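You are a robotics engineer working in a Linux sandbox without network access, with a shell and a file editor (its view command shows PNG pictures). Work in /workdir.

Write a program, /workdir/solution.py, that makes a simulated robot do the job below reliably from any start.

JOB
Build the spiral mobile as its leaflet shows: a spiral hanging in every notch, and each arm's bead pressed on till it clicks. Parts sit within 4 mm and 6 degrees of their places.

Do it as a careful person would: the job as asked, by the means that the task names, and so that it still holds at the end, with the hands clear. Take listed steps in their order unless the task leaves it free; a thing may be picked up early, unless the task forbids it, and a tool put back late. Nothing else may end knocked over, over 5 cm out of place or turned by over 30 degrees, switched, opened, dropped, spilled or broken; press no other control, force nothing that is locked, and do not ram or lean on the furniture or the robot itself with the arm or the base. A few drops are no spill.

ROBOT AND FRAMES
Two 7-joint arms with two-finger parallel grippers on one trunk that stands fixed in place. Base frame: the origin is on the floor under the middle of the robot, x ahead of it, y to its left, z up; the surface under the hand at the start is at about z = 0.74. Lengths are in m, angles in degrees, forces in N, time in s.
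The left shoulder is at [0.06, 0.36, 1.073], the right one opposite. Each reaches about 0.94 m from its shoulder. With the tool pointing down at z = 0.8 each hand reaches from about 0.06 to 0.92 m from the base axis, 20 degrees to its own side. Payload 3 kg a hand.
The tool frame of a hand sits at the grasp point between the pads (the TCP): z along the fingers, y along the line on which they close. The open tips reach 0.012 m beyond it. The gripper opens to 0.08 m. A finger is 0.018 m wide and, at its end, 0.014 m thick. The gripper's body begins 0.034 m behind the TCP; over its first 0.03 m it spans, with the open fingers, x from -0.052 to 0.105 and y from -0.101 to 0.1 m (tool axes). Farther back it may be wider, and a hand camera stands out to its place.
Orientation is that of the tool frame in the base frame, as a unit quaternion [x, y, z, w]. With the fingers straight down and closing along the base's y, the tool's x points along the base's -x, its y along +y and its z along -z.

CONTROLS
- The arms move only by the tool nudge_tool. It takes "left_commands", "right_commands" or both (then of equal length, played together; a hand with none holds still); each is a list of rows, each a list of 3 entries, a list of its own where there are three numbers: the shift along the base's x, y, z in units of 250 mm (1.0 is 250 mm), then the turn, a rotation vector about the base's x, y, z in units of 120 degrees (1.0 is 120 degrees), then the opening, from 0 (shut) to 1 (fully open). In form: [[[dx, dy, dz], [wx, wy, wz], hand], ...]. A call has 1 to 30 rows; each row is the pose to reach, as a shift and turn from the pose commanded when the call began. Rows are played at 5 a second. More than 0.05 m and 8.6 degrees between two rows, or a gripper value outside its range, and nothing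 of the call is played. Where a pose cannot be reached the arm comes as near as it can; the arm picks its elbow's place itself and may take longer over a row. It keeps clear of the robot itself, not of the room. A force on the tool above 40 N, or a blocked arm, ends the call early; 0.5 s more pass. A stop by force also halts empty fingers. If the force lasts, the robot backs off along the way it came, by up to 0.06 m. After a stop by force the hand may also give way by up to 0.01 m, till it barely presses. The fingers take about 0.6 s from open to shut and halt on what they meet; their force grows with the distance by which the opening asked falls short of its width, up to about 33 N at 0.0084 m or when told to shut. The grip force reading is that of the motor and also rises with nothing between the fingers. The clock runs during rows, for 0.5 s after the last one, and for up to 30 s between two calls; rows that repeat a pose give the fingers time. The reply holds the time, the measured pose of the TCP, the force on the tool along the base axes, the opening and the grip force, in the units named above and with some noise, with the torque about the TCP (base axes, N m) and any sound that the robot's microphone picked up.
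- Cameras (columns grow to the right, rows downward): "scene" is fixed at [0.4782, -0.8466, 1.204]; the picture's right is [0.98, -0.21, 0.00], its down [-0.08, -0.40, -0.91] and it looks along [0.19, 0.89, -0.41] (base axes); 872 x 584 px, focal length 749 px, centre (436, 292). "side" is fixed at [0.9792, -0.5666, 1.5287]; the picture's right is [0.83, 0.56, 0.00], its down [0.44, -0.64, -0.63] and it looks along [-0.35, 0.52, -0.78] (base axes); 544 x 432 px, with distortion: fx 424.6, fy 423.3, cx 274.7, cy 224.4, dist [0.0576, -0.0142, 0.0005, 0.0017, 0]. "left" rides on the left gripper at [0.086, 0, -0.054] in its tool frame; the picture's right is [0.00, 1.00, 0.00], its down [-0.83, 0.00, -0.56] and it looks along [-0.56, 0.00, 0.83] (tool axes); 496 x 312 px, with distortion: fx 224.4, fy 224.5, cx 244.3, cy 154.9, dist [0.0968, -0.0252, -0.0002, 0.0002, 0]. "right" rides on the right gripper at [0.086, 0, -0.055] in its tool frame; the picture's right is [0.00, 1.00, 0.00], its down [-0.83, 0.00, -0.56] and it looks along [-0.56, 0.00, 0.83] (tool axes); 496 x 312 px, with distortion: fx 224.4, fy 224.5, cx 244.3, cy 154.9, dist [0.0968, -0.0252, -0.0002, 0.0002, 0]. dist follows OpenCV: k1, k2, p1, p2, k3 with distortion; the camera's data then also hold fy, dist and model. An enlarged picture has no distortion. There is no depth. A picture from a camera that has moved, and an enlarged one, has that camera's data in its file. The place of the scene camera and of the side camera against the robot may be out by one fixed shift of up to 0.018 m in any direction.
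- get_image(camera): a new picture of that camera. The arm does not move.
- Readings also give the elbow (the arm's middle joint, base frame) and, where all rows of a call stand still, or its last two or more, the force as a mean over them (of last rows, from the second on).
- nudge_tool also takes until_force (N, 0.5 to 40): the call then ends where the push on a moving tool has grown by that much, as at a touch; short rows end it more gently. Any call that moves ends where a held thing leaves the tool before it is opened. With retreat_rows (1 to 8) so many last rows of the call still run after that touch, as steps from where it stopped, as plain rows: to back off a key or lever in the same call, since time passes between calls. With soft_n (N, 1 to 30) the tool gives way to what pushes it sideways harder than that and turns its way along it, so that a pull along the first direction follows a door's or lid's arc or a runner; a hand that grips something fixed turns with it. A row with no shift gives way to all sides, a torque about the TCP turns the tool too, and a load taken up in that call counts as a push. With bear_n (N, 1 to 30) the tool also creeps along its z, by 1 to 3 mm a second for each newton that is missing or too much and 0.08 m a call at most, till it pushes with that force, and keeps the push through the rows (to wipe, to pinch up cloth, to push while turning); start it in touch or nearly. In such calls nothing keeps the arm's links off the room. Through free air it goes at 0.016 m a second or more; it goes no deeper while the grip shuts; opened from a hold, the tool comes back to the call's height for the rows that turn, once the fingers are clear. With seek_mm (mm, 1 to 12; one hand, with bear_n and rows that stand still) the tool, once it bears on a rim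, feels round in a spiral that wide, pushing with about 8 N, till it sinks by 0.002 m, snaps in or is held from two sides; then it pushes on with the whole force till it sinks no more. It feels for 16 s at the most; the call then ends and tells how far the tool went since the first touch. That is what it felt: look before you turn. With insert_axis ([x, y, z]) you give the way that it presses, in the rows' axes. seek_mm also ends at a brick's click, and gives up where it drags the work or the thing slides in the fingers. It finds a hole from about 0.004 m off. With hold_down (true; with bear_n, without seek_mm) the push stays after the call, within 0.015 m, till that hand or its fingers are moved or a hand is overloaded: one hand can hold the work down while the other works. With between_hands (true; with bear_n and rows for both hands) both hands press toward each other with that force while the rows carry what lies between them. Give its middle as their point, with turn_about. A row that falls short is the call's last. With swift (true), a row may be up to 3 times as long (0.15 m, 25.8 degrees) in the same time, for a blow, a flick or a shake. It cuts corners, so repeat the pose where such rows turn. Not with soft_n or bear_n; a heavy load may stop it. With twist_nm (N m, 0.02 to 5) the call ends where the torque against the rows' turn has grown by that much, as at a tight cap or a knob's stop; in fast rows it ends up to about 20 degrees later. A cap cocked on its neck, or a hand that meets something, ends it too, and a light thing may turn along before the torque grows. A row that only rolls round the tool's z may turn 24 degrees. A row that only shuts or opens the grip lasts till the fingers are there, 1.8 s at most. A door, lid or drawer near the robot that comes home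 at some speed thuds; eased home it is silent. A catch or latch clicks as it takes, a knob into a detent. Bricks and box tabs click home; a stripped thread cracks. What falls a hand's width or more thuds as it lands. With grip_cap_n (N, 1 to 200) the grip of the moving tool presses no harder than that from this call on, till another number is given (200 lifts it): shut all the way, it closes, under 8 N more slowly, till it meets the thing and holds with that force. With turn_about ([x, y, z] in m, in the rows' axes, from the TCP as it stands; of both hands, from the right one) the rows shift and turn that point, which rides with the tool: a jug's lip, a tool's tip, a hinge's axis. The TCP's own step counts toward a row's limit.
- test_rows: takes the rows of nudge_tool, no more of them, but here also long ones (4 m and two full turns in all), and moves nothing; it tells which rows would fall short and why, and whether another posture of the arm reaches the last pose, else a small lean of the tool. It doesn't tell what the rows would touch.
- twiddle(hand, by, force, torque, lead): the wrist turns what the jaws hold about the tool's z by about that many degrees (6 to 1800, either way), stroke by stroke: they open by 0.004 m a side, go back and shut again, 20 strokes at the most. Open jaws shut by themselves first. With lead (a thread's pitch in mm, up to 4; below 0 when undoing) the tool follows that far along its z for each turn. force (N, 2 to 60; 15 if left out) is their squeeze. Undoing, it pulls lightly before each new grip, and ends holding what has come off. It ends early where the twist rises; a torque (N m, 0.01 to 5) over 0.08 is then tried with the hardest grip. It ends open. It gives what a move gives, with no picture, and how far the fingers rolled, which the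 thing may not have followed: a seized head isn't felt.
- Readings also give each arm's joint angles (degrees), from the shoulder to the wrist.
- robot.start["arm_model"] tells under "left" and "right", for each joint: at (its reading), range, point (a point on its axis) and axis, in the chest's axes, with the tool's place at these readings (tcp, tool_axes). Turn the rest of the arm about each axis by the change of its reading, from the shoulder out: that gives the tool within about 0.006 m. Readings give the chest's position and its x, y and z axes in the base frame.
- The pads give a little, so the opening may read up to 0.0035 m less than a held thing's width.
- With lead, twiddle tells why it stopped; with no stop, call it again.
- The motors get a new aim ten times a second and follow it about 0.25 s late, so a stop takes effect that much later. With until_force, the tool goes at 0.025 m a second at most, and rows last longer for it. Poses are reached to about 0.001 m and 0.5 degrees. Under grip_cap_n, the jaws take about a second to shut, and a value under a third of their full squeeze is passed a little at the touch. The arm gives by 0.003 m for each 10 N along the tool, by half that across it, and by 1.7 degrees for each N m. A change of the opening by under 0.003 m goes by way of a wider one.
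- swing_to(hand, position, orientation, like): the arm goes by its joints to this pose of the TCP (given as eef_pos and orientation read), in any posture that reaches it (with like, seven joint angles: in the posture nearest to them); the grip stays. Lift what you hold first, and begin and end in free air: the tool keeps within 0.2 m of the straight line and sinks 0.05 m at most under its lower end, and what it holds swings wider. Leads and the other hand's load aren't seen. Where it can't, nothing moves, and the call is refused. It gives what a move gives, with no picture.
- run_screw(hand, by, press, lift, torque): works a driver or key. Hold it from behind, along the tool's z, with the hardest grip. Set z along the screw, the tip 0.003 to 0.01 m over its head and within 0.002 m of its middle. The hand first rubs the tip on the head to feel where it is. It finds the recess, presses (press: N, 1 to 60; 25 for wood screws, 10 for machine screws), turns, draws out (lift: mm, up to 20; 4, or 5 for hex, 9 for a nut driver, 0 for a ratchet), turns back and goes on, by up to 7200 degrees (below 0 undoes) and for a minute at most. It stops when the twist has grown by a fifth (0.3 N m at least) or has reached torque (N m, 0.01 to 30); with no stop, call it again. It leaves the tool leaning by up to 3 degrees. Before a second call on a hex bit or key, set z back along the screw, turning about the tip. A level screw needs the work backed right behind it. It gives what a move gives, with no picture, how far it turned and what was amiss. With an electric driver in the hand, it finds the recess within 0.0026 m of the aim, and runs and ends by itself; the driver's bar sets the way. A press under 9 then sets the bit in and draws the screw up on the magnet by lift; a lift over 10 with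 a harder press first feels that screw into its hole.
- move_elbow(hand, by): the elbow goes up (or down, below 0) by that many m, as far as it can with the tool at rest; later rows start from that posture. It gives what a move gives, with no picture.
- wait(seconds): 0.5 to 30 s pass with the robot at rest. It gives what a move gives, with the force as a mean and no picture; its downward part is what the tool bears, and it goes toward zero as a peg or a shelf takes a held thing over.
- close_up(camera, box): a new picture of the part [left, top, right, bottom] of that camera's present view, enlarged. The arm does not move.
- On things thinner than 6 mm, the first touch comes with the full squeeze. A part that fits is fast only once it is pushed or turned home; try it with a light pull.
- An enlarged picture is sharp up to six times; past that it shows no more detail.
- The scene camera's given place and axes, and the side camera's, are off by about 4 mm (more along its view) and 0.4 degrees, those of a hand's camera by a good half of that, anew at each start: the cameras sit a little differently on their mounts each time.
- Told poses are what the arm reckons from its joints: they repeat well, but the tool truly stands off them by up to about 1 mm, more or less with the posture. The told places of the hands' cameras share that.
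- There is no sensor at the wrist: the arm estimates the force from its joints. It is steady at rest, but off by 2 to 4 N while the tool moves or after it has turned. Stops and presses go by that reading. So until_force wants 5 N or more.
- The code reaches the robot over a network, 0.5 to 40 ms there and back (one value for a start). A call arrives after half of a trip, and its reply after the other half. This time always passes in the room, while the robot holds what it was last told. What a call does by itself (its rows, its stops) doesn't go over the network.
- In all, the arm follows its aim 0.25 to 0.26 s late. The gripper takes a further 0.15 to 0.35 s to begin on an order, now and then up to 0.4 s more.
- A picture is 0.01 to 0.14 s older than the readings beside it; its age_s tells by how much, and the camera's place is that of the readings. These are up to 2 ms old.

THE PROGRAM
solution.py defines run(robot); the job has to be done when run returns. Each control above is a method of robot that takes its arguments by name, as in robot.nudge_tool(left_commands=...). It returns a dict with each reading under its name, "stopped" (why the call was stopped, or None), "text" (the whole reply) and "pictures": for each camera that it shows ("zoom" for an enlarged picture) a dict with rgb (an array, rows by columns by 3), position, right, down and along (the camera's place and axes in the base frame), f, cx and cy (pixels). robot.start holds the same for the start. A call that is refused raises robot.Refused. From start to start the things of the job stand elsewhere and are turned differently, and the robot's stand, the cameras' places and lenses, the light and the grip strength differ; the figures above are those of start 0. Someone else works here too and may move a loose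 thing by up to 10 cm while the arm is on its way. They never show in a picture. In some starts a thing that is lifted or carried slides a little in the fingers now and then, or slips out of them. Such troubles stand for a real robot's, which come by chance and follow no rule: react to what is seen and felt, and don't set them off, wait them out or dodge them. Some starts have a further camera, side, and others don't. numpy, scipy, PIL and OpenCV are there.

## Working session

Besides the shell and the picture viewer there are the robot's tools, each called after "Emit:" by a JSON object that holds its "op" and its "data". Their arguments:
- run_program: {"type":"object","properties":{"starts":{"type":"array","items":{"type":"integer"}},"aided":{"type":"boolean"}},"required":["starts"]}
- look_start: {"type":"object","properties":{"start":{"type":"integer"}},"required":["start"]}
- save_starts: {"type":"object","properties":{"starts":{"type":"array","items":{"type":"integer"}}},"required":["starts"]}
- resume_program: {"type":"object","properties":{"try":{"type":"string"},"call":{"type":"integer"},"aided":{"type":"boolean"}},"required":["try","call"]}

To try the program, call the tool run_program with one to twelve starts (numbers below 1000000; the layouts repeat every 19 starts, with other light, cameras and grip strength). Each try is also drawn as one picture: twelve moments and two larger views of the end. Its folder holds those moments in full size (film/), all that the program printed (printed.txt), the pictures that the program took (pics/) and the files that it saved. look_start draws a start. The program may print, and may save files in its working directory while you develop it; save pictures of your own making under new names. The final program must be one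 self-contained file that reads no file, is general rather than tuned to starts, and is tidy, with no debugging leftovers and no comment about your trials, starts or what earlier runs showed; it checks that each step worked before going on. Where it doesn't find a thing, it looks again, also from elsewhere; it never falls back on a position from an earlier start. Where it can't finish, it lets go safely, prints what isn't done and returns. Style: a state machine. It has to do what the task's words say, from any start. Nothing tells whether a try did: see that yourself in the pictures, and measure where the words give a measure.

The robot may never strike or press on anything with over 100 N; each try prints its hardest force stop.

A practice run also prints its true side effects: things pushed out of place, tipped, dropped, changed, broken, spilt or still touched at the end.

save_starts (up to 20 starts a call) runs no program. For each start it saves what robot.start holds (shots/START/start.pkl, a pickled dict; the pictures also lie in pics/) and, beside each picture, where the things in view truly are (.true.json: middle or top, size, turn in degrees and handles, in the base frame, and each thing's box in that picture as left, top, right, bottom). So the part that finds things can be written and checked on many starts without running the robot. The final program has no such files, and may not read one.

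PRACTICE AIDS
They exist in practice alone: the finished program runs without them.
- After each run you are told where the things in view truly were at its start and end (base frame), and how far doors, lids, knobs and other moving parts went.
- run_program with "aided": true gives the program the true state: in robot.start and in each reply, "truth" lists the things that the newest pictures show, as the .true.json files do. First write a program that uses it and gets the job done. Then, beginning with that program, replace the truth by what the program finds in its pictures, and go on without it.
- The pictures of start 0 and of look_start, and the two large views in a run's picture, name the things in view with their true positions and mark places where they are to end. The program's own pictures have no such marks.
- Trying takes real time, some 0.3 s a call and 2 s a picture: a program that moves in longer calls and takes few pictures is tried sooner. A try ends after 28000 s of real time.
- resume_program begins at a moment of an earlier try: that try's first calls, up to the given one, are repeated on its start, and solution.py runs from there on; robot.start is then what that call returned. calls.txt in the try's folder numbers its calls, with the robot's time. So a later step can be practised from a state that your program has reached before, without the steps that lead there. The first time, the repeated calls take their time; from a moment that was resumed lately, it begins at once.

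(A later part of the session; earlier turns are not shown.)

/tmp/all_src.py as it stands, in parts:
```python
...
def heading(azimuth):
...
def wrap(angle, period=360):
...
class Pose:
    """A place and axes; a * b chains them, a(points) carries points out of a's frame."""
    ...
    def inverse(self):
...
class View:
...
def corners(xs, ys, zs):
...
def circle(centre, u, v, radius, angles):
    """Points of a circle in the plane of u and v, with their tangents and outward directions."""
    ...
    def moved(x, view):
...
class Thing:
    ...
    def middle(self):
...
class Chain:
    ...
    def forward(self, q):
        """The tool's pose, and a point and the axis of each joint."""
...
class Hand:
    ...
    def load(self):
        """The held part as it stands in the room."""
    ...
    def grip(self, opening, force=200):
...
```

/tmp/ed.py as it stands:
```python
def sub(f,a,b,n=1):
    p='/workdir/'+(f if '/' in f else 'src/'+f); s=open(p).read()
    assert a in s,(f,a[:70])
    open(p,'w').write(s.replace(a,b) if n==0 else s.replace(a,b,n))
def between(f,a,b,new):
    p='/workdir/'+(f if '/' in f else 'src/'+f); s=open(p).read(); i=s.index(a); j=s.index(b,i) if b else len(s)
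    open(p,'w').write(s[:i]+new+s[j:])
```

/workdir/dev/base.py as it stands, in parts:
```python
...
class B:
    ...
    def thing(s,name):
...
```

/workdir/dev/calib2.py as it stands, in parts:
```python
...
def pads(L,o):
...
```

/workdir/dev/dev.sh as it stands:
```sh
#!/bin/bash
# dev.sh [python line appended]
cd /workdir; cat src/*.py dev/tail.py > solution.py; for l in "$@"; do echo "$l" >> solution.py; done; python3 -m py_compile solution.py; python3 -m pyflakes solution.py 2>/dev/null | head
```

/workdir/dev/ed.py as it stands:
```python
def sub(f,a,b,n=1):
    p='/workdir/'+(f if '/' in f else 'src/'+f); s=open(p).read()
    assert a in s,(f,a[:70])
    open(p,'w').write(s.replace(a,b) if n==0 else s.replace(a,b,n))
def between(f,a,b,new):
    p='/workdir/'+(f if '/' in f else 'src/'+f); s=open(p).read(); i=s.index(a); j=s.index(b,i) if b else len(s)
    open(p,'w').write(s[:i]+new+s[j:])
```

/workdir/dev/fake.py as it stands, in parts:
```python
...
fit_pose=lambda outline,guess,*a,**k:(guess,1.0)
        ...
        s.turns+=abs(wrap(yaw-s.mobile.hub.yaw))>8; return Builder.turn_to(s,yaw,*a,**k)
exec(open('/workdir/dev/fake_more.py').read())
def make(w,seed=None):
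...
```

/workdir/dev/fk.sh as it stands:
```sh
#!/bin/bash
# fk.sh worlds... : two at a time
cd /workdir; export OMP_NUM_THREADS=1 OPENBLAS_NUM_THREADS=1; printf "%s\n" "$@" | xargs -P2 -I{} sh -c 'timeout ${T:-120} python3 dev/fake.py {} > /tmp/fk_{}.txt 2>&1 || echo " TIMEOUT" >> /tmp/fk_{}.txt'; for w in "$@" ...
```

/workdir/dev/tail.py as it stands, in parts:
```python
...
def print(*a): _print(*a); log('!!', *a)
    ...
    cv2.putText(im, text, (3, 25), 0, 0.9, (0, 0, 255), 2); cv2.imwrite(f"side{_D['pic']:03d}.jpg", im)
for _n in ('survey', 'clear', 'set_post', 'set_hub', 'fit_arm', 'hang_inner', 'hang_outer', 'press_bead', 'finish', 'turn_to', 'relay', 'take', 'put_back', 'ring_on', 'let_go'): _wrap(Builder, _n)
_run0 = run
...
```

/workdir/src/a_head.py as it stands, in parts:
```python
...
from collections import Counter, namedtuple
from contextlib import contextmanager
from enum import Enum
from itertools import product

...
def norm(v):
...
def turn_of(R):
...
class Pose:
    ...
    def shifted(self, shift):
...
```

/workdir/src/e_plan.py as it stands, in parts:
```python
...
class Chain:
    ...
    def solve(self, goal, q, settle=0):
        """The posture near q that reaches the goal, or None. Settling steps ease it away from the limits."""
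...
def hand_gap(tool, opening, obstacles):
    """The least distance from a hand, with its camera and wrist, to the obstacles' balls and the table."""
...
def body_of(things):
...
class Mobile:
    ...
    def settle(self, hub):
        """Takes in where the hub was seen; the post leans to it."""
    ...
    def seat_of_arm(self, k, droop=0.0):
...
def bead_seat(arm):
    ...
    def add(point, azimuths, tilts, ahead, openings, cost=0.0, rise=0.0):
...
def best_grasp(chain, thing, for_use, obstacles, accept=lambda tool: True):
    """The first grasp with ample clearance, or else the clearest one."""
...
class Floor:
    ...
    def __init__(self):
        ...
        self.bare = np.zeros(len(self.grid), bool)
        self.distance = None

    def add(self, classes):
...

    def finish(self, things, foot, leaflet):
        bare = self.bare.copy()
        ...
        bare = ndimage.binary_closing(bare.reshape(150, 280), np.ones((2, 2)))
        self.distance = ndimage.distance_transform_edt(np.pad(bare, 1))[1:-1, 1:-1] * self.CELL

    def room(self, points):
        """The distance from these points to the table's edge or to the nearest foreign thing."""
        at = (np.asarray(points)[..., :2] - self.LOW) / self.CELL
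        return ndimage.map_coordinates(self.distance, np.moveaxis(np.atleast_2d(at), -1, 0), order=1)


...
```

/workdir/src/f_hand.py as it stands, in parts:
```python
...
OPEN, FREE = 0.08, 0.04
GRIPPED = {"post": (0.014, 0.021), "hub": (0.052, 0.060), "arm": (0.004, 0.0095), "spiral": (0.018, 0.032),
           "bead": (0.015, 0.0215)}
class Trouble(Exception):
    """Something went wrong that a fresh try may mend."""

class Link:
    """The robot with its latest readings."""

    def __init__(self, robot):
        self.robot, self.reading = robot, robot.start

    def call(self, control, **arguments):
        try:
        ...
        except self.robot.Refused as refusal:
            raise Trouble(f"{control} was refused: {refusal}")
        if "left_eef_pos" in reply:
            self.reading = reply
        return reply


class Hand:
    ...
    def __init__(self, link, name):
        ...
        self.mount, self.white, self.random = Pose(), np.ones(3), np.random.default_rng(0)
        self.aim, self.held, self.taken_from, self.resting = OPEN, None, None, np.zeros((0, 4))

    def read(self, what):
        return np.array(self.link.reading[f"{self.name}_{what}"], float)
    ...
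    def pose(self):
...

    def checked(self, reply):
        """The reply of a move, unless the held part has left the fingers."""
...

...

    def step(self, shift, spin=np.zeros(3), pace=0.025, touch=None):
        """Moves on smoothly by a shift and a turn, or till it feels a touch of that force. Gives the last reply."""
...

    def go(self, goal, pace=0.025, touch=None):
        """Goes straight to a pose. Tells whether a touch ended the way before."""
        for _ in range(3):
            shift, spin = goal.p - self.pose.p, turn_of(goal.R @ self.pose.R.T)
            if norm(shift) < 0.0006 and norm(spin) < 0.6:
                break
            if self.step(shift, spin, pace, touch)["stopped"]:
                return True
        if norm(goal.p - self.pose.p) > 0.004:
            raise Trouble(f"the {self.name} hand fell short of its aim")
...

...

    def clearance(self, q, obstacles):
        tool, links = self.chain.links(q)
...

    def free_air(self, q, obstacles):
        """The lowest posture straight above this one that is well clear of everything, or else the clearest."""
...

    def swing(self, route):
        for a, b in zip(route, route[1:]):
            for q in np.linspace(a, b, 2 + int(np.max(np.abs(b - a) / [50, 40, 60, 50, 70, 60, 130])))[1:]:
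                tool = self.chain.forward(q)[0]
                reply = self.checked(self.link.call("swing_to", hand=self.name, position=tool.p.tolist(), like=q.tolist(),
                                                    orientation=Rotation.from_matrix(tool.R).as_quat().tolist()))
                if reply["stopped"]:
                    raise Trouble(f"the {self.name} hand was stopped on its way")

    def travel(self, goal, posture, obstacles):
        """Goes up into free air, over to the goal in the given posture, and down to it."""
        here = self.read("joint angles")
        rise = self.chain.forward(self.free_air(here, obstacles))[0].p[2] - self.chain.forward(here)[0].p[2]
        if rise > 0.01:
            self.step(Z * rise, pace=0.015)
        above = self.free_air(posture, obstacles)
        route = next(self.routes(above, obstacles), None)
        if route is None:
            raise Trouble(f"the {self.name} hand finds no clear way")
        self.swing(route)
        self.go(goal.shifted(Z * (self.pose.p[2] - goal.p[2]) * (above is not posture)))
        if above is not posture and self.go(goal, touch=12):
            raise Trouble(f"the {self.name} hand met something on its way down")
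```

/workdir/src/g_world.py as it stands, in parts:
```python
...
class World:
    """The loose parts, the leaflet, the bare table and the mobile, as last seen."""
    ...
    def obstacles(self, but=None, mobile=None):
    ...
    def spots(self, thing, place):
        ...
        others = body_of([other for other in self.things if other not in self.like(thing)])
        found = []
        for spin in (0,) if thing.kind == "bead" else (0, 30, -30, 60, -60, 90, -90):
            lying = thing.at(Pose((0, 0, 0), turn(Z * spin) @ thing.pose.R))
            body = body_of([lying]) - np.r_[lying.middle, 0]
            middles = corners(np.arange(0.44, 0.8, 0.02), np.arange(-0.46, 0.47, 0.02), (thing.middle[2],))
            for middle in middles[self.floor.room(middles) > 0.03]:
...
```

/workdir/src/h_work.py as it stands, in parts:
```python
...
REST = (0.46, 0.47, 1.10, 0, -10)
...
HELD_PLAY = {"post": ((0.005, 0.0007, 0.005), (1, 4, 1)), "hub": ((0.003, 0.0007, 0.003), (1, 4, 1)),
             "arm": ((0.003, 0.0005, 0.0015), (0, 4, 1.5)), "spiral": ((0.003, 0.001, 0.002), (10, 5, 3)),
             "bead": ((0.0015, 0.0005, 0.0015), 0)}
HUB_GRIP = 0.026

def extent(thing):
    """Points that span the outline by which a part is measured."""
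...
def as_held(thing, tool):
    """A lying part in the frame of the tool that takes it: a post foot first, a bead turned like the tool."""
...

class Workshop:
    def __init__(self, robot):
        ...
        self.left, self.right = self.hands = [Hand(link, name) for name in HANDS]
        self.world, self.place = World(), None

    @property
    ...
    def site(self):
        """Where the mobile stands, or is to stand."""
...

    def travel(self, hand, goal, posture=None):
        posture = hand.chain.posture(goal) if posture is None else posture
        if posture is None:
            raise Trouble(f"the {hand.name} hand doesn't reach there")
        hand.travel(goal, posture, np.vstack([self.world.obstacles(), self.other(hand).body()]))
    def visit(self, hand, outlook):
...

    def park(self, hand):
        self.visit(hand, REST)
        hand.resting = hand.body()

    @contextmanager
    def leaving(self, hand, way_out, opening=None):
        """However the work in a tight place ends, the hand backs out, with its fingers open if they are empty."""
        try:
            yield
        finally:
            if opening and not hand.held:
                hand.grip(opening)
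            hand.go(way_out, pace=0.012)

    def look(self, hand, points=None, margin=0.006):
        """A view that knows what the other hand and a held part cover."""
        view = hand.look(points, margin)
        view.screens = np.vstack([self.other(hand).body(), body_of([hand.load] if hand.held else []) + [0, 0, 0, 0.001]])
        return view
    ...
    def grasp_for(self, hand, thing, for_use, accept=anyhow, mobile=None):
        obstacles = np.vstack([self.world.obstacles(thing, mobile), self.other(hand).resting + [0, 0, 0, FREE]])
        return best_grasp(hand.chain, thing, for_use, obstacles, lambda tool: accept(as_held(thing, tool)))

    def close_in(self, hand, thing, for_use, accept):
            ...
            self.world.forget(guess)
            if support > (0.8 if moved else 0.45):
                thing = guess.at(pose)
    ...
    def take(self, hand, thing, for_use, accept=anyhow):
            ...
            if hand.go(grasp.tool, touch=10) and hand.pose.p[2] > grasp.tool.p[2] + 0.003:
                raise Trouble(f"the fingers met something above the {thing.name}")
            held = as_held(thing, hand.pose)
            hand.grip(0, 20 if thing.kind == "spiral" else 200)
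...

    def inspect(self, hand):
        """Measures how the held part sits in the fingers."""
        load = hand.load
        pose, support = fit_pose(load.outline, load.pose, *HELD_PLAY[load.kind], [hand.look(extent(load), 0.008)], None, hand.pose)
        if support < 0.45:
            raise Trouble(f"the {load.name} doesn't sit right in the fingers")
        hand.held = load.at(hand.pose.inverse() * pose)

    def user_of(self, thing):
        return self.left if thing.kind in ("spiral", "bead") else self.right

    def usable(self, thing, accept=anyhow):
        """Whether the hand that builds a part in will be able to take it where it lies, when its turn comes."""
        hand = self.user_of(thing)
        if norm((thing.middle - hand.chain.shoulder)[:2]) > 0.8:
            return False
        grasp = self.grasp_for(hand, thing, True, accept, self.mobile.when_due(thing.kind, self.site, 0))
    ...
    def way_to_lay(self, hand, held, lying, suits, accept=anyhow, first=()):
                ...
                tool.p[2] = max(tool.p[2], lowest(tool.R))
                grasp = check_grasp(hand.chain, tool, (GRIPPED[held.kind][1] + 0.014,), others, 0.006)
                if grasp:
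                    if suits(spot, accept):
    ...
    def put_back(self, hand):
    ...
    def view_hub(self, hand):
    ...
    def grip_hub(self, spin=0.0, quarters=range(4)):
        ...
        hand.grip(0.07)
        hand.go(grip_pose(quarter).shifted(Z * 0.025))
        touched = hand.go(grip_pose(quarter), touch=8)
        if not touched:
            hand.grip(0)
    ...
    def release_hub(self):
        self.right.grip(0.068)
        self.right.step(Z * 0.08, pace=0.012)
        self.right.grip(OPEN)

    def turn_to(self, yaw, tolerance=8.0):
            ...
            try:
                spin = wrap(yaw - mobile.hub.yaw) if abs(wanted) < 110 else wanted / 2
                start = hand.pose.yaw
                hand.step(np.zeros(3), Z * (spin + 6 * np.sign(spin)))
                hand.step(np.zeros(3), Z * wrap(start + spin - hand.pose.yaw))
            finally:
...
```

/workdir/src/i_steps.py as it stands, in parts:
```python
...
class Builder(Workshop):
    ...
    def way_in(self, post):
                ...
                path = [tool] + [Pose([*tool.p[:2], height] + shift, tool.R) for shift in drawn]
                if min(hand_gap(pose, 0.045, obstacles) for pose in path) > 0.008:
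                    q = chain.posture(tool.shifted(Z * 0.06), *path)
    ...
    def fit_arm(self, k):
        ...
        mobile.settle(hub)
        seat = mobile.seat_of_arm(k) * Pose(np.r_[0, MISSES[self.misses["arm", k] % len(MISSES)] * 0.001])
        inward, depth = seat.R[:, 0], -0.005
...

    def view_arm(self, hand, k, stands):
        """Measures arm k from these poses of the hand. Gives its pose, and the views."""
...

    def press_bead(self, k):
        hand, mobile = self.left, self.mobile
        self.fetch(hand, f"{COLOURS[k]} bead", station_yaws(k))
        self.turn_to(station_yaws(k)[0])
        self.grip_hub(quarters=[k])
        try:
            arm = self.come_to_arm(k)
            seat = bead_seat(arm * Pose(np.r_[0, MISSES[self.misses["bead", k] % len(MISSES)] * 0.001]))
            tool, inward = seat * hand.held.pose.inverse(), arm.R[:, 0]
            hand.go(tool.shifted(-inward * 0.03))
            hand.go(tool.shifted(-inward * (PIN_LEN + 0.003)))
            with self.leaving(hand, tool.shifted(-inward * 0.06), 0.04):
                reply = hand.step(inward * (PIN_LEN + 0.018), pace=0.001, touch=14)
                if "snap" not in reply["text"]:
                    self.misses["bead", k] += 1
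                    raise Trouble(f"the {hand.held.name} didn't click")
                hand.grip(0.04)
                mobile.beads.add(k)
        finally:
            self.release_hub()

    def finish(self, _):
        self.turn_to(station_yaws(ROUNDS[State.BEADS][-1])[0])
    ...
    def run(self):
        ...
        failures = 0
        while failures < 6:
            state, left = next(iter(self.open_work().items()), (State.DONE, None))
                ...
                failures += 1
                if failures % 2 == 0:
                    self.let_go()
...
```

Emit:
{"op": "run_program", "data": {"starts": [3], "aided": true}}

```text
start 3: the program ran to its end; ended at 179 s after 171 calls; force stops 0; side effects: none; picture: runs/024_start3/film.png
truly, at the start (base frame, m): mobile foot middle [0.632, 0.024, 0.755], turned 100.0 degrees; mobile post middle [0.651, -0.119, 0.749], turned -111.0 degrees; mobile hub middle [0.495, -0.155, 0.762], turned 123.0 degrees; mobile arm middle [0.685, -0.224, 0.76], turned -76.0 degrees; mobile spiral middle [0.498, 0.151, 0.754], turned -82.0 degrees; mobile spiral middle [0.711, 0.299, 0.754], turned -86.0 degrees; mobile arm middle [0.693, -0.259, 0.76], turned -76.0 degrees; mobile spiral middle [0.689, 0.234, 0.754], turned -83.0 degrees; mobile spiral middle [0.493, 0.24, 0.754], turned -98.0 degrees; mobile arm middle [0.702, -0.294, 0.76], turned -76.0 degrees; mobile spiral middle [0.506, 0.315, 0.754], turned -88.0 degrees; mobile spiral middle [0.689, 0.154, 0.754], turned -89.0 degrees; mobile arm middle [0.711, -0.329, 0.76], turned -76.0 degrees; mobile spiral middle [0.745, 0.376, 0.754], turned -74.0 degrees; mobile spiral middle [0.542, 0.405, 0.754], turned -66.0 degrees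; end bead middle [0.776, -0.087, 0.749], turned -46.0 degrees
truly, at the end (base frame, m): mobile foot middle [0.632, 0.024, 0.755], turned 100.0 degrees; mobile post middle [0.651, -0.119, 0.749], turned -111.0 degrees; mobile hub middle [0.495, -0.155, 0.762], turned 123.0 degrees; mobile arm middle [0.685, -0.224, 0.76], turned -76.0 degrees; mobile spiral middle [0.498, 0.151, 0.754], turned -82.0 degrees; mobile spiral middle [0.711, 0.299, 0.754], turned -86.0 degrees; mobile arm middle [0.693, -0.259, 0.76], turned -76.0 degrees; mobile spiral middle [0.689, 0.234, 0.754], turned -83.0 degrees; mobile spiral middle [0.493, 0.24, 0.754], turned -98.0 degrees; mobile arm middle [0.702, -0.294, 0.76], turned -76.0 degrees; mobile spiral middle [0.506, 0.315, 0.754], turned -88.0 degrees; mobile spiral middle [0.689, 0.154, 0.754], turned -89.0 degrees; mobile arm middle [0.711, -0.329, 0.76], turned -76.0 degrees; mobile spiral middle [0.745, 0.376, 0.754], turned -74.0 degrees; mobile spiral middle [0.542, 0.405, 0.754], turned -66.0 degrees; end bead middle [0.776, -0.087, 0.749], turned -46.0 degrees
```

```bash
cd /workdir; cat > /tmp/an.py <<'EOF'
import pickle,numpy as np
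from scipy.spatial.transform import Rotation as Ro
np.set_printoptions(precision=2,suppress=True,linewidth=200)
o=pickle.load(open('runs/024_start3/out.pkl','rb'))
cmd=np.cumsum([a[1] for a in o],0); p=np.array([a[2] for a in o]); e=(p-cmd-(p-cmd)[0])*1000
r=np.degrees((Ro.from_quat([a[3] for a in o])*Ro.from_quat(o[0][3]).inv()).as_rotvec())
tags=np.array([a[0] for a in o])
for t in 'ABCDEFGH':
    x=e[tags==t]; d=np.diff(x,axis=0)
    print(t,'mean',x.mean(0),'sd',x.std(0),'sd diff',d.std(0),'rot mean',r[tags==t].mean(0),'sd',r[tags==t].std(0))
for t in 'ACF': print(t,e[tags==t][:,0]);print(e[tags==t][:,2])
EOF
python3 /tmp/an.py
```

```text
A mean [ 0.44 -0.22  0.22] sd [0.36 0.35 0.19] sd diff [0.63 0.66 0.3 ] rot mean [-0.  0.  0.] sd [0.   0.02 0.  ]
B mean [ 0.32 -0.11  0.44] sd [0.38 0.28 0.25] sd diff [0.64 0.44 0.38] rot mean [0. 0. 0.] sd [0. 0. 0.]
C mean [ 0.4 -0.2  0.2] sd [0.1 0.  0. ] sd diff [0.2 0.  0. ] rot mean [0. 0. 0.] sd [0. 0. 0.]
D mean [ 0.35 -0.13  0.3 ] sd [0.28 0.31 0.31] sd diff [0.44 0.48 0.49] rot mean [-0.    0.06  0.  ] sd [0.02 0.06 0.  ]
E mean [0.38 0.24 0.24] sd [0.3  0.18 0.1 ] sd diff [0.54 0.25 0.05] rot mean [-0.    0.01  0.  ] sd [0.   0.03 0.  ]
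F mean [ 0.44 -0.18  0.24] sd [0.38 0.31 0.17] sd diff [0.58 0.61 0.29] rot mean [0. 0. 0.] sd [0. 0. 0.]
G mean [ 0.9 -0.2  0. ] sd [0. 0. 0.] sd diff [0. 0. 0.] rot mean [0. 0. 0.] sd [0. 0. 0.]
H mean [ 0.28 -0.13  0.19] sd [0.37 0.3  0.18] sd diff [0.37 0.5  0.2 ] rot mean [-0.    0.01  0.  ] sd [0.   0.04 0.  ]
A [ 0.   0.5  0.7  0.9  0.4  1.   0.6  0.1  0.3  0.8  0.2  0.6  0.1  0.8  0.1  0.5  0.   0.5 -0.1  0.9 -0.2  0.9  0.1  0.9]
[ 0.   0.1  0.2  0.1  0.5 -0.2  0.2  0.4  0.5  0.3  0.4  0.1  0.6  0.2  0.5  0.1  0.3  0.   0.3  0.2  0.   0.2  0.   0.2]
C [0.3 0.5 0.3 0.5 0.3 0.5 0.3 0.5 0.3 0.5 0.3 0.5 0.3 0.5 0.3 0.5 0.3 0.5 0.3 0.5 0.3 0.5 0.3 0.5]
[0.2 0.2 0.2 0.2 0.2 0.2 0.2 0.2 0.2 0.2 0.2 0.2 0.2 0.2 0.2 0.2 0.2 0.2 0.2 0.2 0.2 0.2 0.2 0.2]
F [-0.2  0.3  0.   0.9  0.3  0.9  0.3  0.4 -0.3  0.8  0.3  0.7  0.5  1.   0.4  0.8]
[ 0.5  0.1  0.3  0.4  0.2  0.2  0.1  0.2  0.4  0.2  0.4  0.1  0.5  0.   0.4 -0.1]
```

```bash
cd /workdir; awk '/== press_bead/{c++} c>=1' runs/021_start6/log.txt | sed 's/<wrapped//g' | cut -c1-200 | grep -n "refused" | head -3;  awk '/== press_bead/{c++} c>=1' runs/021_start6/log.txt | sed 's/<wrapped//g; s/F=\[[^]]*\]//' | cut -c1-170 | grep -B14 -m1 "refused"; grep -B3 "refused" runs/021_start6/calls.txt | head
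```

```text
60:   trouble in press_bead swing_to was refused: it found no way there; nothing moved
61:!! Trouble with the beads: swing_to was refused: it found no way there; nothing moved.
111:   trouble in press_bead swing_to was refused: it found no way there; nothing moved
[978] t=1334 nudge l step<go<travel<travel p=[0.4599, 0.4699, 1.1001]  o=0.0181 q=[-13, -18, -1, 132, -3, 76, -14]  
[979] t=1334 swing r swing<travel<travel<grip_hub p=[0.6355, 0.0653, 1.032]  o=0.0799 q=[33, 32, 5, 78, -3, 70, -141]  
   fit 103 fit_hub<view_hub<grip_hub<press_bead sup=0.93 p=[0.6369 0.0655 0.9259] yaw=-1.1 d=[ 0.8  0.3 -0.1] r=[ 0.2 -0.  -0.1] | true hub err=[ 0.9 -0.5 -0.1] yaw=-1.0 
[981] t=1336 nudge r grip<grip_hub<press_bead p=[0.6356, 0.0652, 1.0321]  o=0.07 q=[33, 32, 5, 78, -3, 70, -141]  
[982] t=1337 nudge r step<go<grip_hub<press_bead p=[0.6374, 0.065, 0.9767]  o=0.07 q=[34, 35, 3, 82, -2, 63, -142]  
[983] t=1338 nudge r step<go<grip_hub<press_bead p=[0.6366, 0.0658, 0.9768]  o=0.07 q=[34, 35, 3, 82, -2, 63, -142]  
[984] t=1339 nudge r step<go<grip_hub<press_bead p=[0.6367, 0.0656, 0.9524]  o=0.07 q=[34, 36, 3, 83, -2, 60, -141]  
[985] t=1341 nudge r grip<grip_hub<press_bead p=[0.6367, 0.0655, 0.9523]  o=0.0554 q=[34, 36, 3, 83, -2, 60, -141]  
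[986] t=1344 swing l swing<travel<travel<come_to_arm p=[0.3811, 0.6121, 1.0822]  o=0.0181 q=[-28, -18, -3, 135, -17, 75, -16]  
[987] t=1346 swing l swing<travel<travel<come_to_arm p=[0.45, 0.5457, 1.0738]  o=0.0181 q=[0, -18, -5, 145, -62, 73, -24]  
[988] t=1348 swing l swing<travel<travel<come_to_arm p=[0.5326, 0.3462, 1.0829]  o=0.0181 q=[30, -17, -9, 154, -107, 71, -32]  
[989] t=1349 nudge r grip<release_hub<press_bead p=[0.6368, 0.0653, 0.9524]  o=0.0685 q=[34, 36, 3, 83, -2, 60, -141]  
[990] t=1351 nudge r step<release_hub<press_bead p=[0.6364, 0.0655, 1.0323]  o=0.0685 q=[34, 32, 4, 78, -2, 70, -141]  
[991] t=1352 nudge r grip<release_hub<press_bead p=[0.6364, 0.0655, 1.0322]  o=0.0799 q=[34, 32, 4, 78, -2, 70, -141]  
   trouble in press_bead swing_to was refused: it found no way there; nothing moved
```

```bash
cd /workdir
cat > /tmp/e1.py <<'EOF'
exec(open('/workdir/dev/ed.py').read())
# ---- hand
sub('f_hand.py','''class Link:
    """The robot with its latest readings."""

    def __init__(self, robot):
        self.robot, self.reading = robot, robot.start
''','''class Refusal(Trouble):
    """The robot declined a call, and nothing moved."""


class Link:
    """The robot with its latest readings, and a count of the clicks that it has heard."""

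    def __init__(self, robot):
        self.robot, self.reading, self.clicks = robot, robot.start, 0
''')
sub('f_hand.py','raise Trouble(f"{control} was refused: {refusal}")','raise Refusal(f"{control} was refused: {refusal}")')
sub('f_hand.py','''            self.reading = reply
''','''            self.reading = reply
        self.clicks += any(line.startswith("heard") and "snap" in line for line in reply["text"].splitlines())
''')
sub('f_hand.py','''self.resting = OPEN, None, None, np.zeros((0, 4))
''','''self.resting = OPEN, None, None, np.zeros((0, 4))
        self.commanded = self.pose.p
''')
between('f_hand.py','    def checked(self, reply):','    def step(','''    def checked(self, reply, commanded):
        """The reply of a move, unless the held part has left the fingers.

        Rows count from the commanded place, about which the reached one scatters; so that place is tracked.
        """
        lag = commanded - self.pose.p
        self.commanded = self.pose.p + lag * (0.7 if norm(lag) < 0.002 and not reply["stopped"] else 0)
        if self.held and self.read("opening") < GRIPPED[self.held.kind][0]:
            lost, self.held = self.held.name, None
            raise Trouble(f"the {lost} slipped out of the {self.name} hand")
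        return reply

    def play(self, steps, **options):
        rows = [[(np.asarray(shift) / 0.25).tolist(), (np.asarray(spin) / 120).tolist(), self.aim / OPEN]
                for shift, spin in steps]
        reply = self.link.call("nudge_tool", **{f"{self.name}_commands": rows}, **options)
        return self.checked(reply, self.commanded + steps[-1][0])

''')
between('f_hand.py','        for _ in range(3):\n            shift, spin = goal.p','        if norm(goal.p - self.pose.p) > 0.004','''        for _ in range(3):
            shift, spin = goal.p - self.commanded, turn_of(goal.R @ self.pose.R.T)
            if norm(shift) < 0.0006 and norm(spin) < 0.6:
                break
            if self.step(shift, spin, pace, touch)["stopped"]:
                return True
''')
sub('f_hand.py','''    def clearance(self, q, obstacles):''','''    def wiggle(self, axis, width):
        """Circles ever wider about a level axis, and comes back."""
        path = circle(np.zeros(3), Z, np.cross(Z, axis), np.linspace(0.4, 1, 25)[:, None] * width, np.arange(25) * 40)[0]
        self.play([(shift, np.zeros(3)) for shift in [*path, np.zeros(3)]])

    def clearance(self, q, obstacles):''')
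between('f_hand.py','    def swing(self, route):','        self.go(goal.shifted(Z * (self.pose.p[2]','''    def swing(self, route):
        for a, b in zip(route, route[1:]):
            for q in np.linspace(a, b, 2 + int(np.max(np.abs(b - a) / [50, 40, 60, 50, 70, 60, 130])))[1:]:
                tool = self.chain.forward(q)[0]
                reply = self.link.call("swing_to", hand=self.name, position=tool.p.tolist(), like=q.tolist(),
                                       orientation=Rotation.from_matrix(tool.R).as_quat().tolist())
                if self.checked(reply, tool.p)["stopped"]:
                    raise Trouble(f"the {self.name} hand was stopped on its way")

    def swing_over(self, target, obstacles):
        """Takes the first clear route that the robot accepts."""
        for refused in range(8):
            routes = list(islice(self.routes(target, obstacles), refused + 1))
            if routes:
                with suppress(Refusal):
                    return self.swing(routes[-1])
            if len(routes) <= refused:
                break
        raise Trouble(f"the {self.name} hand finds no clear way")

    def travel(self, goal, posture, obstacles):
        """Goes up into free air, over to the goal in the given posture, and down to it."""
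        here = self.read("joint angles")
        rise = self.chain.forward(self.free_air(here, obstacles))[0].p[2] - self.chain.forward(here)[0].p[2]
        if rise > 0.01:
            self.step(Z * rise, pace=0.015)
        above = self.free_air(posture, obstacles)
        self.swing_over(above, obstacles)
''')
sub('a_head.py','import contextmanager','import contextmanager, suppress')
sub('a_head.py','import product','import islice, product')
EOF
python3 /tmp/e1.py; grep -h "heard" runs/0*/log.txt runs/0*/printed.txt 2>/dev/null | sed 's/.*\(.\{30\}heard.\{0,80\}\).*/\1/' | cut -c1-140 | sort | uniq -c | sort -rn | head -12
```

```text
      1 146.1, -127.0, 74.5, -9.1]  ['heard: snap']
      1  commanded pose is now the  ['heard: thud']
```

```bash
cd /workdir; grep -h "inspect" runs/021_start6/log.txt | grep "press_bead" | cut -c1-220; grep -h "inspect" runs/021_start*/log.txt runs/020*/log.txt| grep fit | awk '{print $3,$4}' | sed 's/inspect<//; s/<wrapped//g' | sort | awk '{a[$1]=a[$1]" "substr($2,5)} END{for(k in a) print k,a[k]}'; grep -h " fit " runs/021_start*/log.txt runs/020*/log.txt| grep -v inspect | awk '{split($3,w,"<"); k=w[1]; if(k=="fit_hub")k=k"<"w[2]; s=substr($4,5); n[k]++; if(!(k in m)||s<m[k])m[k]=s; t[k]+=s} END{for(k in n) print k,n[k],"min",m[k],"mean",t[k]/n[k]}'
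```

```text
   fit 102 inspect<come_to_arm<press_bead sup=0.05 p=[0.4466 0.0686 0.919 ] yaw=-1.1 d=[0.1 0.  0.1] r=[-0.  0. -0.] | true spiral err=[-90.5   2.6  -2.5] yaw=-91.0 tilt=1
   fit 107 inspect<come_to_arm<press_bead sup=0.00 p=[0.4464 0.0683 0.9183] yaw=179.4 d=[-0. -0. -0.] r=[0. 0. 0.] | true spiral err=[-90.5   3.3  -3.2] yaw=-91.0 tilt=1
come_to_arm<hang<hang_inner  0.80 0.84 0.84 0.84 0.85 0.87 0.87 0.88 0.88 0.89 0.93 0.93
come_to_arm<press_bead  0.00 0.05
set_post  0.89 0.91 0.97 1.00
fit_arm  0.65 0.65 0.66 0.66 0.71 0.71 0.76 0.80 0.86 0.90 0.93 0.94 0.96 0.96 0.99
set_hub  0.56 0.92 0.97 0.99
come_to_arm<hang<hang_outer  0.83 0.83 0.84 0.84 0.84 0.87 0.87 0.87 0.88 0.88 0.90 0.94
ring_on 24 min 0.51 mean 0.679167
fit_hub<fit_arm 11 min 0.58 mean 0.869091
fit_arm 4 min 0.58 mean 0.715
fit_hub<watch_hub 38 min 0.66 mean 0.868947
set_hub 4 min 0.56 mean 0.7075
fit_hub<view_hub 54 min 0.85 mean 0.958519
view_arm 61 min 0.60 mean 0.82623
view_hub 44 min 0.37 mean 0.611591
close_in 71 min 0.00 mean 0.875634
watch_hub 14 min 0.68 mean 0.710714
view_socket 11 min 0.98 mean 0.998182
```

```bash
cd /workdir; cat > /tmp/e2.py <<'EOF'
exec(open('/workdir/dev/ed.py').read())
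f='h_work.py'
sub(f,'''             "bead": ((0.0015, 0.0005, 0.0015), 0)}
''','''             "bead": ((0.001, 0.0005, 0.002), 0)}
SLID_PLAY = ((0.007, 0.0007, 0.007), (4, 10, 4))
''')
sub(f,'''        self.world, self.place = World(), None
''','''        self.world, self.place, self.blocked = World(), None, []
''')
between(f,'    def park(self, hand):','    @contextmanager','''    def park(self, hand):
        """Takes a hand out of the other's way. One that holds something stays over the table if it can."""
        if hand.held and self.mobile.post:
            places = corners(np.arange(0.46, 0.72, 0.04), SIDE[hand.name] * np.arange(0.1, 0.46, 0.04), (TABLE + 0.2,))
            places = places[self.world.floor.inland(places) > 0.06]
            for place in [hand.pose.p, *sorted(places, key=lambda place: norm(place - hand.pose.p))]:
                goal = Pose(place, hand.pose.R)
                q = hand.chain.solve(goal, hand.read("joint angles"))
                if q is None or np.min((hand.chain.body(q, OPEN)[:, 1] - self.site[1]) * SIDE[hand.name]) < 0.2:
                    continue
                if norm(place - hand.pose.p) < 0.001:
                    return
                if hand.clearance(q, self.world.obstacles()) > 0.02:
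                    return self.travel(hand, goal, q)
        self.visit(hand, REST)
        hand.resting = hand.body()

''')
sub(f,'''        return best_grasp(hand.chain, thing, for_use, obstacles, lambda tool: accept(as_held(thing, tool)))
''','''
        def fresh(tool):
            return all(norm(tool.p - old.p) > 0.004 or norm(turn_of(tool.R @ old.R.T)) > 4 for old in self.blocked)
        return best_grasp(hand.chain, thing, for_use, obstacles, lambda tool: fresh(tool) and accept(as_held(thing, tool)))
''')
sub(f,'''support > (0.8 if moved else 0.45):''','''support > (0.45 if not moved else 0.8 if nearest else 0.6):''')
sub(f,'''                raise Trouble(f"the fingers met something above the {thing.name}")
''','''                self.blocked = self.blocked[-1:] + [grasp.tool]
                raise Trouble(f"the fingers met something above the {thing.name}")
''')
between(f,'    def inspect(self, hand):','    def user_of','''    def inspect(self, hand):
        """Measures how the held part sits in the fingers; one that has slid too far is put back, to be taken anew."""
        load = hand.load
        view = hand.look(extent(load), 0.012)
        pose, support = fit_pose(load.outline, load.pose, *HELD_PLAY[load.kind], [view], None, hand.pose)
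        if support < 0.7:
            slid, slid_support = fit_pose(load.outline, load.pose, *SLID_PLAY, [view], None, hand.pose)
            if slid_support > support + 0.1:
                pose, support = slid, slid_support
        if support > 0.45:
            hand.held = load.at(hand.pose.inverse() * (Pose(pose.p, load.pose.R) if load.kind == "bead" else pose))
        if support <= 0.45 or not sits_firmly(hand.held):
            self.put_back(hand)
            raise Trouble(f"the {load.name} didn't sit right in the fingers")

''')
sub(f,'''class Workshop:''','''def sits_firmly(held):
    """Whether a held part still has its bulk between the pads."""
    body = body_of([held])
    return held.kind in ("hub", "spiral") or np.min(np.linalg.norm(body[:, :3] - Z * 0.003, axis=1)) < 0.008


class Workshop:''')
sub(f,'''(GRIPPED[held.kind][1] + 0.014,), others, 0.006)''','''(GRIPPED[held.kind][1] + 0.014,), others,
                                    0.002 if spot in first else 0.006)''')
sub(f,'''            try:
                spin = wrap(yaw - mobile.hub.yaw) if abs(wanted) < 110 else wanted / 2
                start = hand.pose.yaw
''','''            start, spin = hand.pose.yaw, wrap(yaw - mobile.hub.yaw) if abs(wanted) < 110 else wanted / 2
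            try:
''')
f='e_plan.py'
sub(f,'''        self.distance = None
''','''        self.distance = self.from_edge = None
''')
sub(f,'''        self.distance = ndimage.distance_transform_edt(np.pad(bare, 1))[1:-1, 1:-1] * self.CELL

    def room(self, points):
        """The distance from these points to the table's edge or to the nearest foreign thing."""
        at = (np.asarray(points)[..., :2] - self.LOW) / self.CELL
        return ndimage.map_coordinates(self.distance, np.moveaxis(np.atleast_2d(at), -1, 0), order=1)
''','''        self.distance, self.from_edge = (ndimage.distance_transform_edt(np.pad(mask, 1))[1:-1, 1:-1] * self.CELL
                                         for mask in (bare, ndimage.binary_fill_holes(bare)))

    def read(self, chart, points):
        at = (np.asarray(points)[..., :2] - self.LOW) / self.CELL
        return ndimage.map_coordinates(chart, np.moveaxis(np.atleast_2d(at), -1, 0), order=1)

    def room(self, points):
        """The distance from these points to the table's edge or to the nearest foreign thing."""
        return self.read(self.distance, points)

    def inland(self, points):
        return self.read(self.from_edge, points)
''')
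f='g_world.py'
sub(f,'''np.arange(-0.46, 0.47, 0.02), (thing.middle[2],))''','''np.arange(-0.46, 0.47, 0.02), (height,))''')
sub(f,'''        found = []
        for spin in''','''        found, height = [], TABLE + ARM_R if thing.kind == "arm" else thing.middle[2]
        for spin in''')
f='i_steps.py'
sub(f,'''                if min(hand_gap(pose, 0.045''','''                path.append(path[-1].shifted(-tool.R[:, 2] * 0.06))
                if min(hand_gap(pose, 0.045''')
between(f,'        seat = mobile.seat_of_arm(k) * Pose(np.r_[0, MISSES','    def view_arm(','''        self.insert_arm(k)
        hand.grip(0.024)
        mobile.arms.add(k)
        mobile.settle(hub)
        hand.step(Z * 0.07, pace=0.012)
        self.seat_arm(k)

    def insert_arm(self, k):
        """The post gives way too easily for a miss to be felt, so the left hand's camera watches the hub."""
        hand = self.right
        seat = self.mobile.seat_of_arm(k) * self.correction("arm")
        home, inward = seat * hand.held.pose.inverse(), seat.R[:, 0]

        def at(depth):
            return home.shifted(inward * (depth - BORE_DEPTH))

        def pushed():
            return (self.watch_hub().p - unpushed.p) @ inward

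        hand.go(at(-0.009).shifted(Z * 0.01))
        hand.go(at(-0.004))
        unpushed = self.watch_hub()
        try:
            hand.go(at(0.006), pace=0.002, touch=10)
            if pushed() > 0.003:
                hand.wiggle(inward, 0.0018)
            if pushed() > 0.004 or hand.go(at(BORE_DEPTH + 0.001), pace=0.002, touch=10) or pushed() > 0.009:
                self.misses["arm"] += 1
                raise Trouble("the arm doesn't go into the hub")
        except Trouble:
            hand.go(at(-0.025), pace=0.003)
            raise

    def correction(self, kind):
        """The shift across its way in with which a part is tried; one that has worked is kept."""
        return Pose(np.r_[0, MISSES[self.misses[kind] % len(MISSES)] * 0.001])

    def seat_arm(self, k):
        """Looks whether arm k is right in; if not, pushes it home by its pin, with the side of a finger."""
        hand, mobile = self.right, self.mobile
        stand = hand.pose.shifted(heading(mobile.arm(k).yaw + 90) * 0.04)
        for _ in range(4):
            hand.go(stand)
            self.view_hub(hand)
            arm = self.view_arm(hand, k, [stand])[0]
            inward = heading(arm.yaw)
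            short = (mobile.arm(k).p - arm.p) @ inward
            if short < 0.002:
                return
            touching = Pose(arm.p - stand.R @ [-0.009, hand.aim / 2 + 0.007, 0.002], stand.R)
            above = touching.shifted(Z * 0.05 - inward * 0.008)
            hand.go(above)
            with self.leaving(hand, above):
                hand.go(touching.shifted(-inward * 0.008))
                hand.go(touching.shifted(inward * (short + 0.002)), pace=0.002, touch=8)
                hand.go(touching.shifted(-inward * 0.005), pace=0.003)

''')
between(f,'    def press_bead(self, k):','    def finish','''    def press_bead(self, k):
        hand, mobile, link = self.left, self.mobile, self.left.link
        self.fetch(hand, f"{COLOURS[k]} bead", station_yaws(k))
        self.turn_to(station_yaws(k)[0])
        self.grip_hub(quarters=[k])
        try:
            arm = self.come_to_arm(k)
            home, inward = bead_seat(arm * self.correction("bead")) * hand.held.pose.inverse(), arm.R[:, 0]
            hand.go(home.shifted(-inward * 0.03))
            hand.go(home.shifted(-inward * (PIN_LEN + 0.003)))
            with self.leaving(hand, home.shifted(-inward * 0.06), 0.04):
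                clicks = link.clicks
                hand.go(home.shifted(inward * 0.012), pace=0.001, touch=14)
                if link.clicks == clicks:
                    self.misses["bead"] += 1
                    raise Trouble(f"the {hand.held.name} didn't click")
                hand.grip(0.04)
                mobile.beads.add(k)
        finally:
            self.release_hub()

''')
sub(f,"while failures < 6:","while failures < 9:")
sub(f,"if failures % 2 == 0:","if failures % 3 == 0:")
sub('dev/fake_more.py','','') 
EOF
python3 /tmp/e2.py; cat dev/fake_more.py; grep -n "left_commands\|text=" dev/fake.py | head -3; T=200 dev/fk.sh 0 4 6 9
```

```text
15:        r=dict(stopped=None,text='heard: snap',time=s.t); s.n+=1
36:    def nudge_tool(s,left_commands=None,right_commands=None,**k):
37:        h='left' if left_commands else 'right'; rows=left_commands or right_commands; C=s.ch[h]; T=C.forward(s.q[h])[0]
== 0 OK   P=[ 0.74 -0.1 ] t=1032 carry=372 cpu=35 turns=12 relays=yeb,yes,pub
== 4 OK   P=[0.67 0.  ] t=1029 carry=376 cpu=40 turns=13 relays=blb,yeb,pus
== 6 OK   P=[0.64 0.07] t=997 carry=366 cpu=27 turns=13 relays=grb
== 9 OK   P=[ 0.65 -0.07] t=1039 carry=392 cpu=34 turns=12 relays=blb,pub,pus,grb
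```

```bash
cd /workdir; cat > /tmp/e3.py <<'EOF'
exec(open('/workdir/dev/ed.py').read())
f='h_work.py'
sub(f,'''        self.world, self.place, self.blocked = World(), None, []
''','''        self.world, self.place, self.blocked, self.at_hub = World(), None, [], False
''')
sub(f,'''    def travel(self, hand, goal, posture=None):
''','''    def travel(self, hand, goal, posture=None):
        if hand is self.right:
            self.release_hub()
''')
sub(f,'''        hand.go(grip_pose(quarter).shifted(Z * 0.025))
''','''        hand.go(grip_pose(quarter).shifted(Z * 0.025))
        self.at_hub = True
''')
sub(f,'''        self.right.grip(0.068)
        self.right.step(Z * 0.08, pace=0.012)
        self.right.grip(OPEN)
''','''        if self.at_hub:
            self.right.grip(0.068)
            self.right.step(Z * 0.08, pace=0.012)
            self.at_hub = False
            self.right.grip(OPEN)
''')
sub('dev/tail.py',"'turn_to', 'relay'","'turn_to', 'seat_arm', 'relay'")
EOF
python3 /tmp/e3.py; T=200 dev/fk.sh 1 7; dev/dev.sh "SIDE_VIEW=True"
```

```text
== 1 OK   P=[ 0.69 -0.13] t=1040 carry=366 cpu=36 turns=13 relays=yeb,blb
== 7 OK   P=[ 0.61 -0.01] t=1013 carry=372 cpu=36 turns=12 relays=grb,yeb
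```

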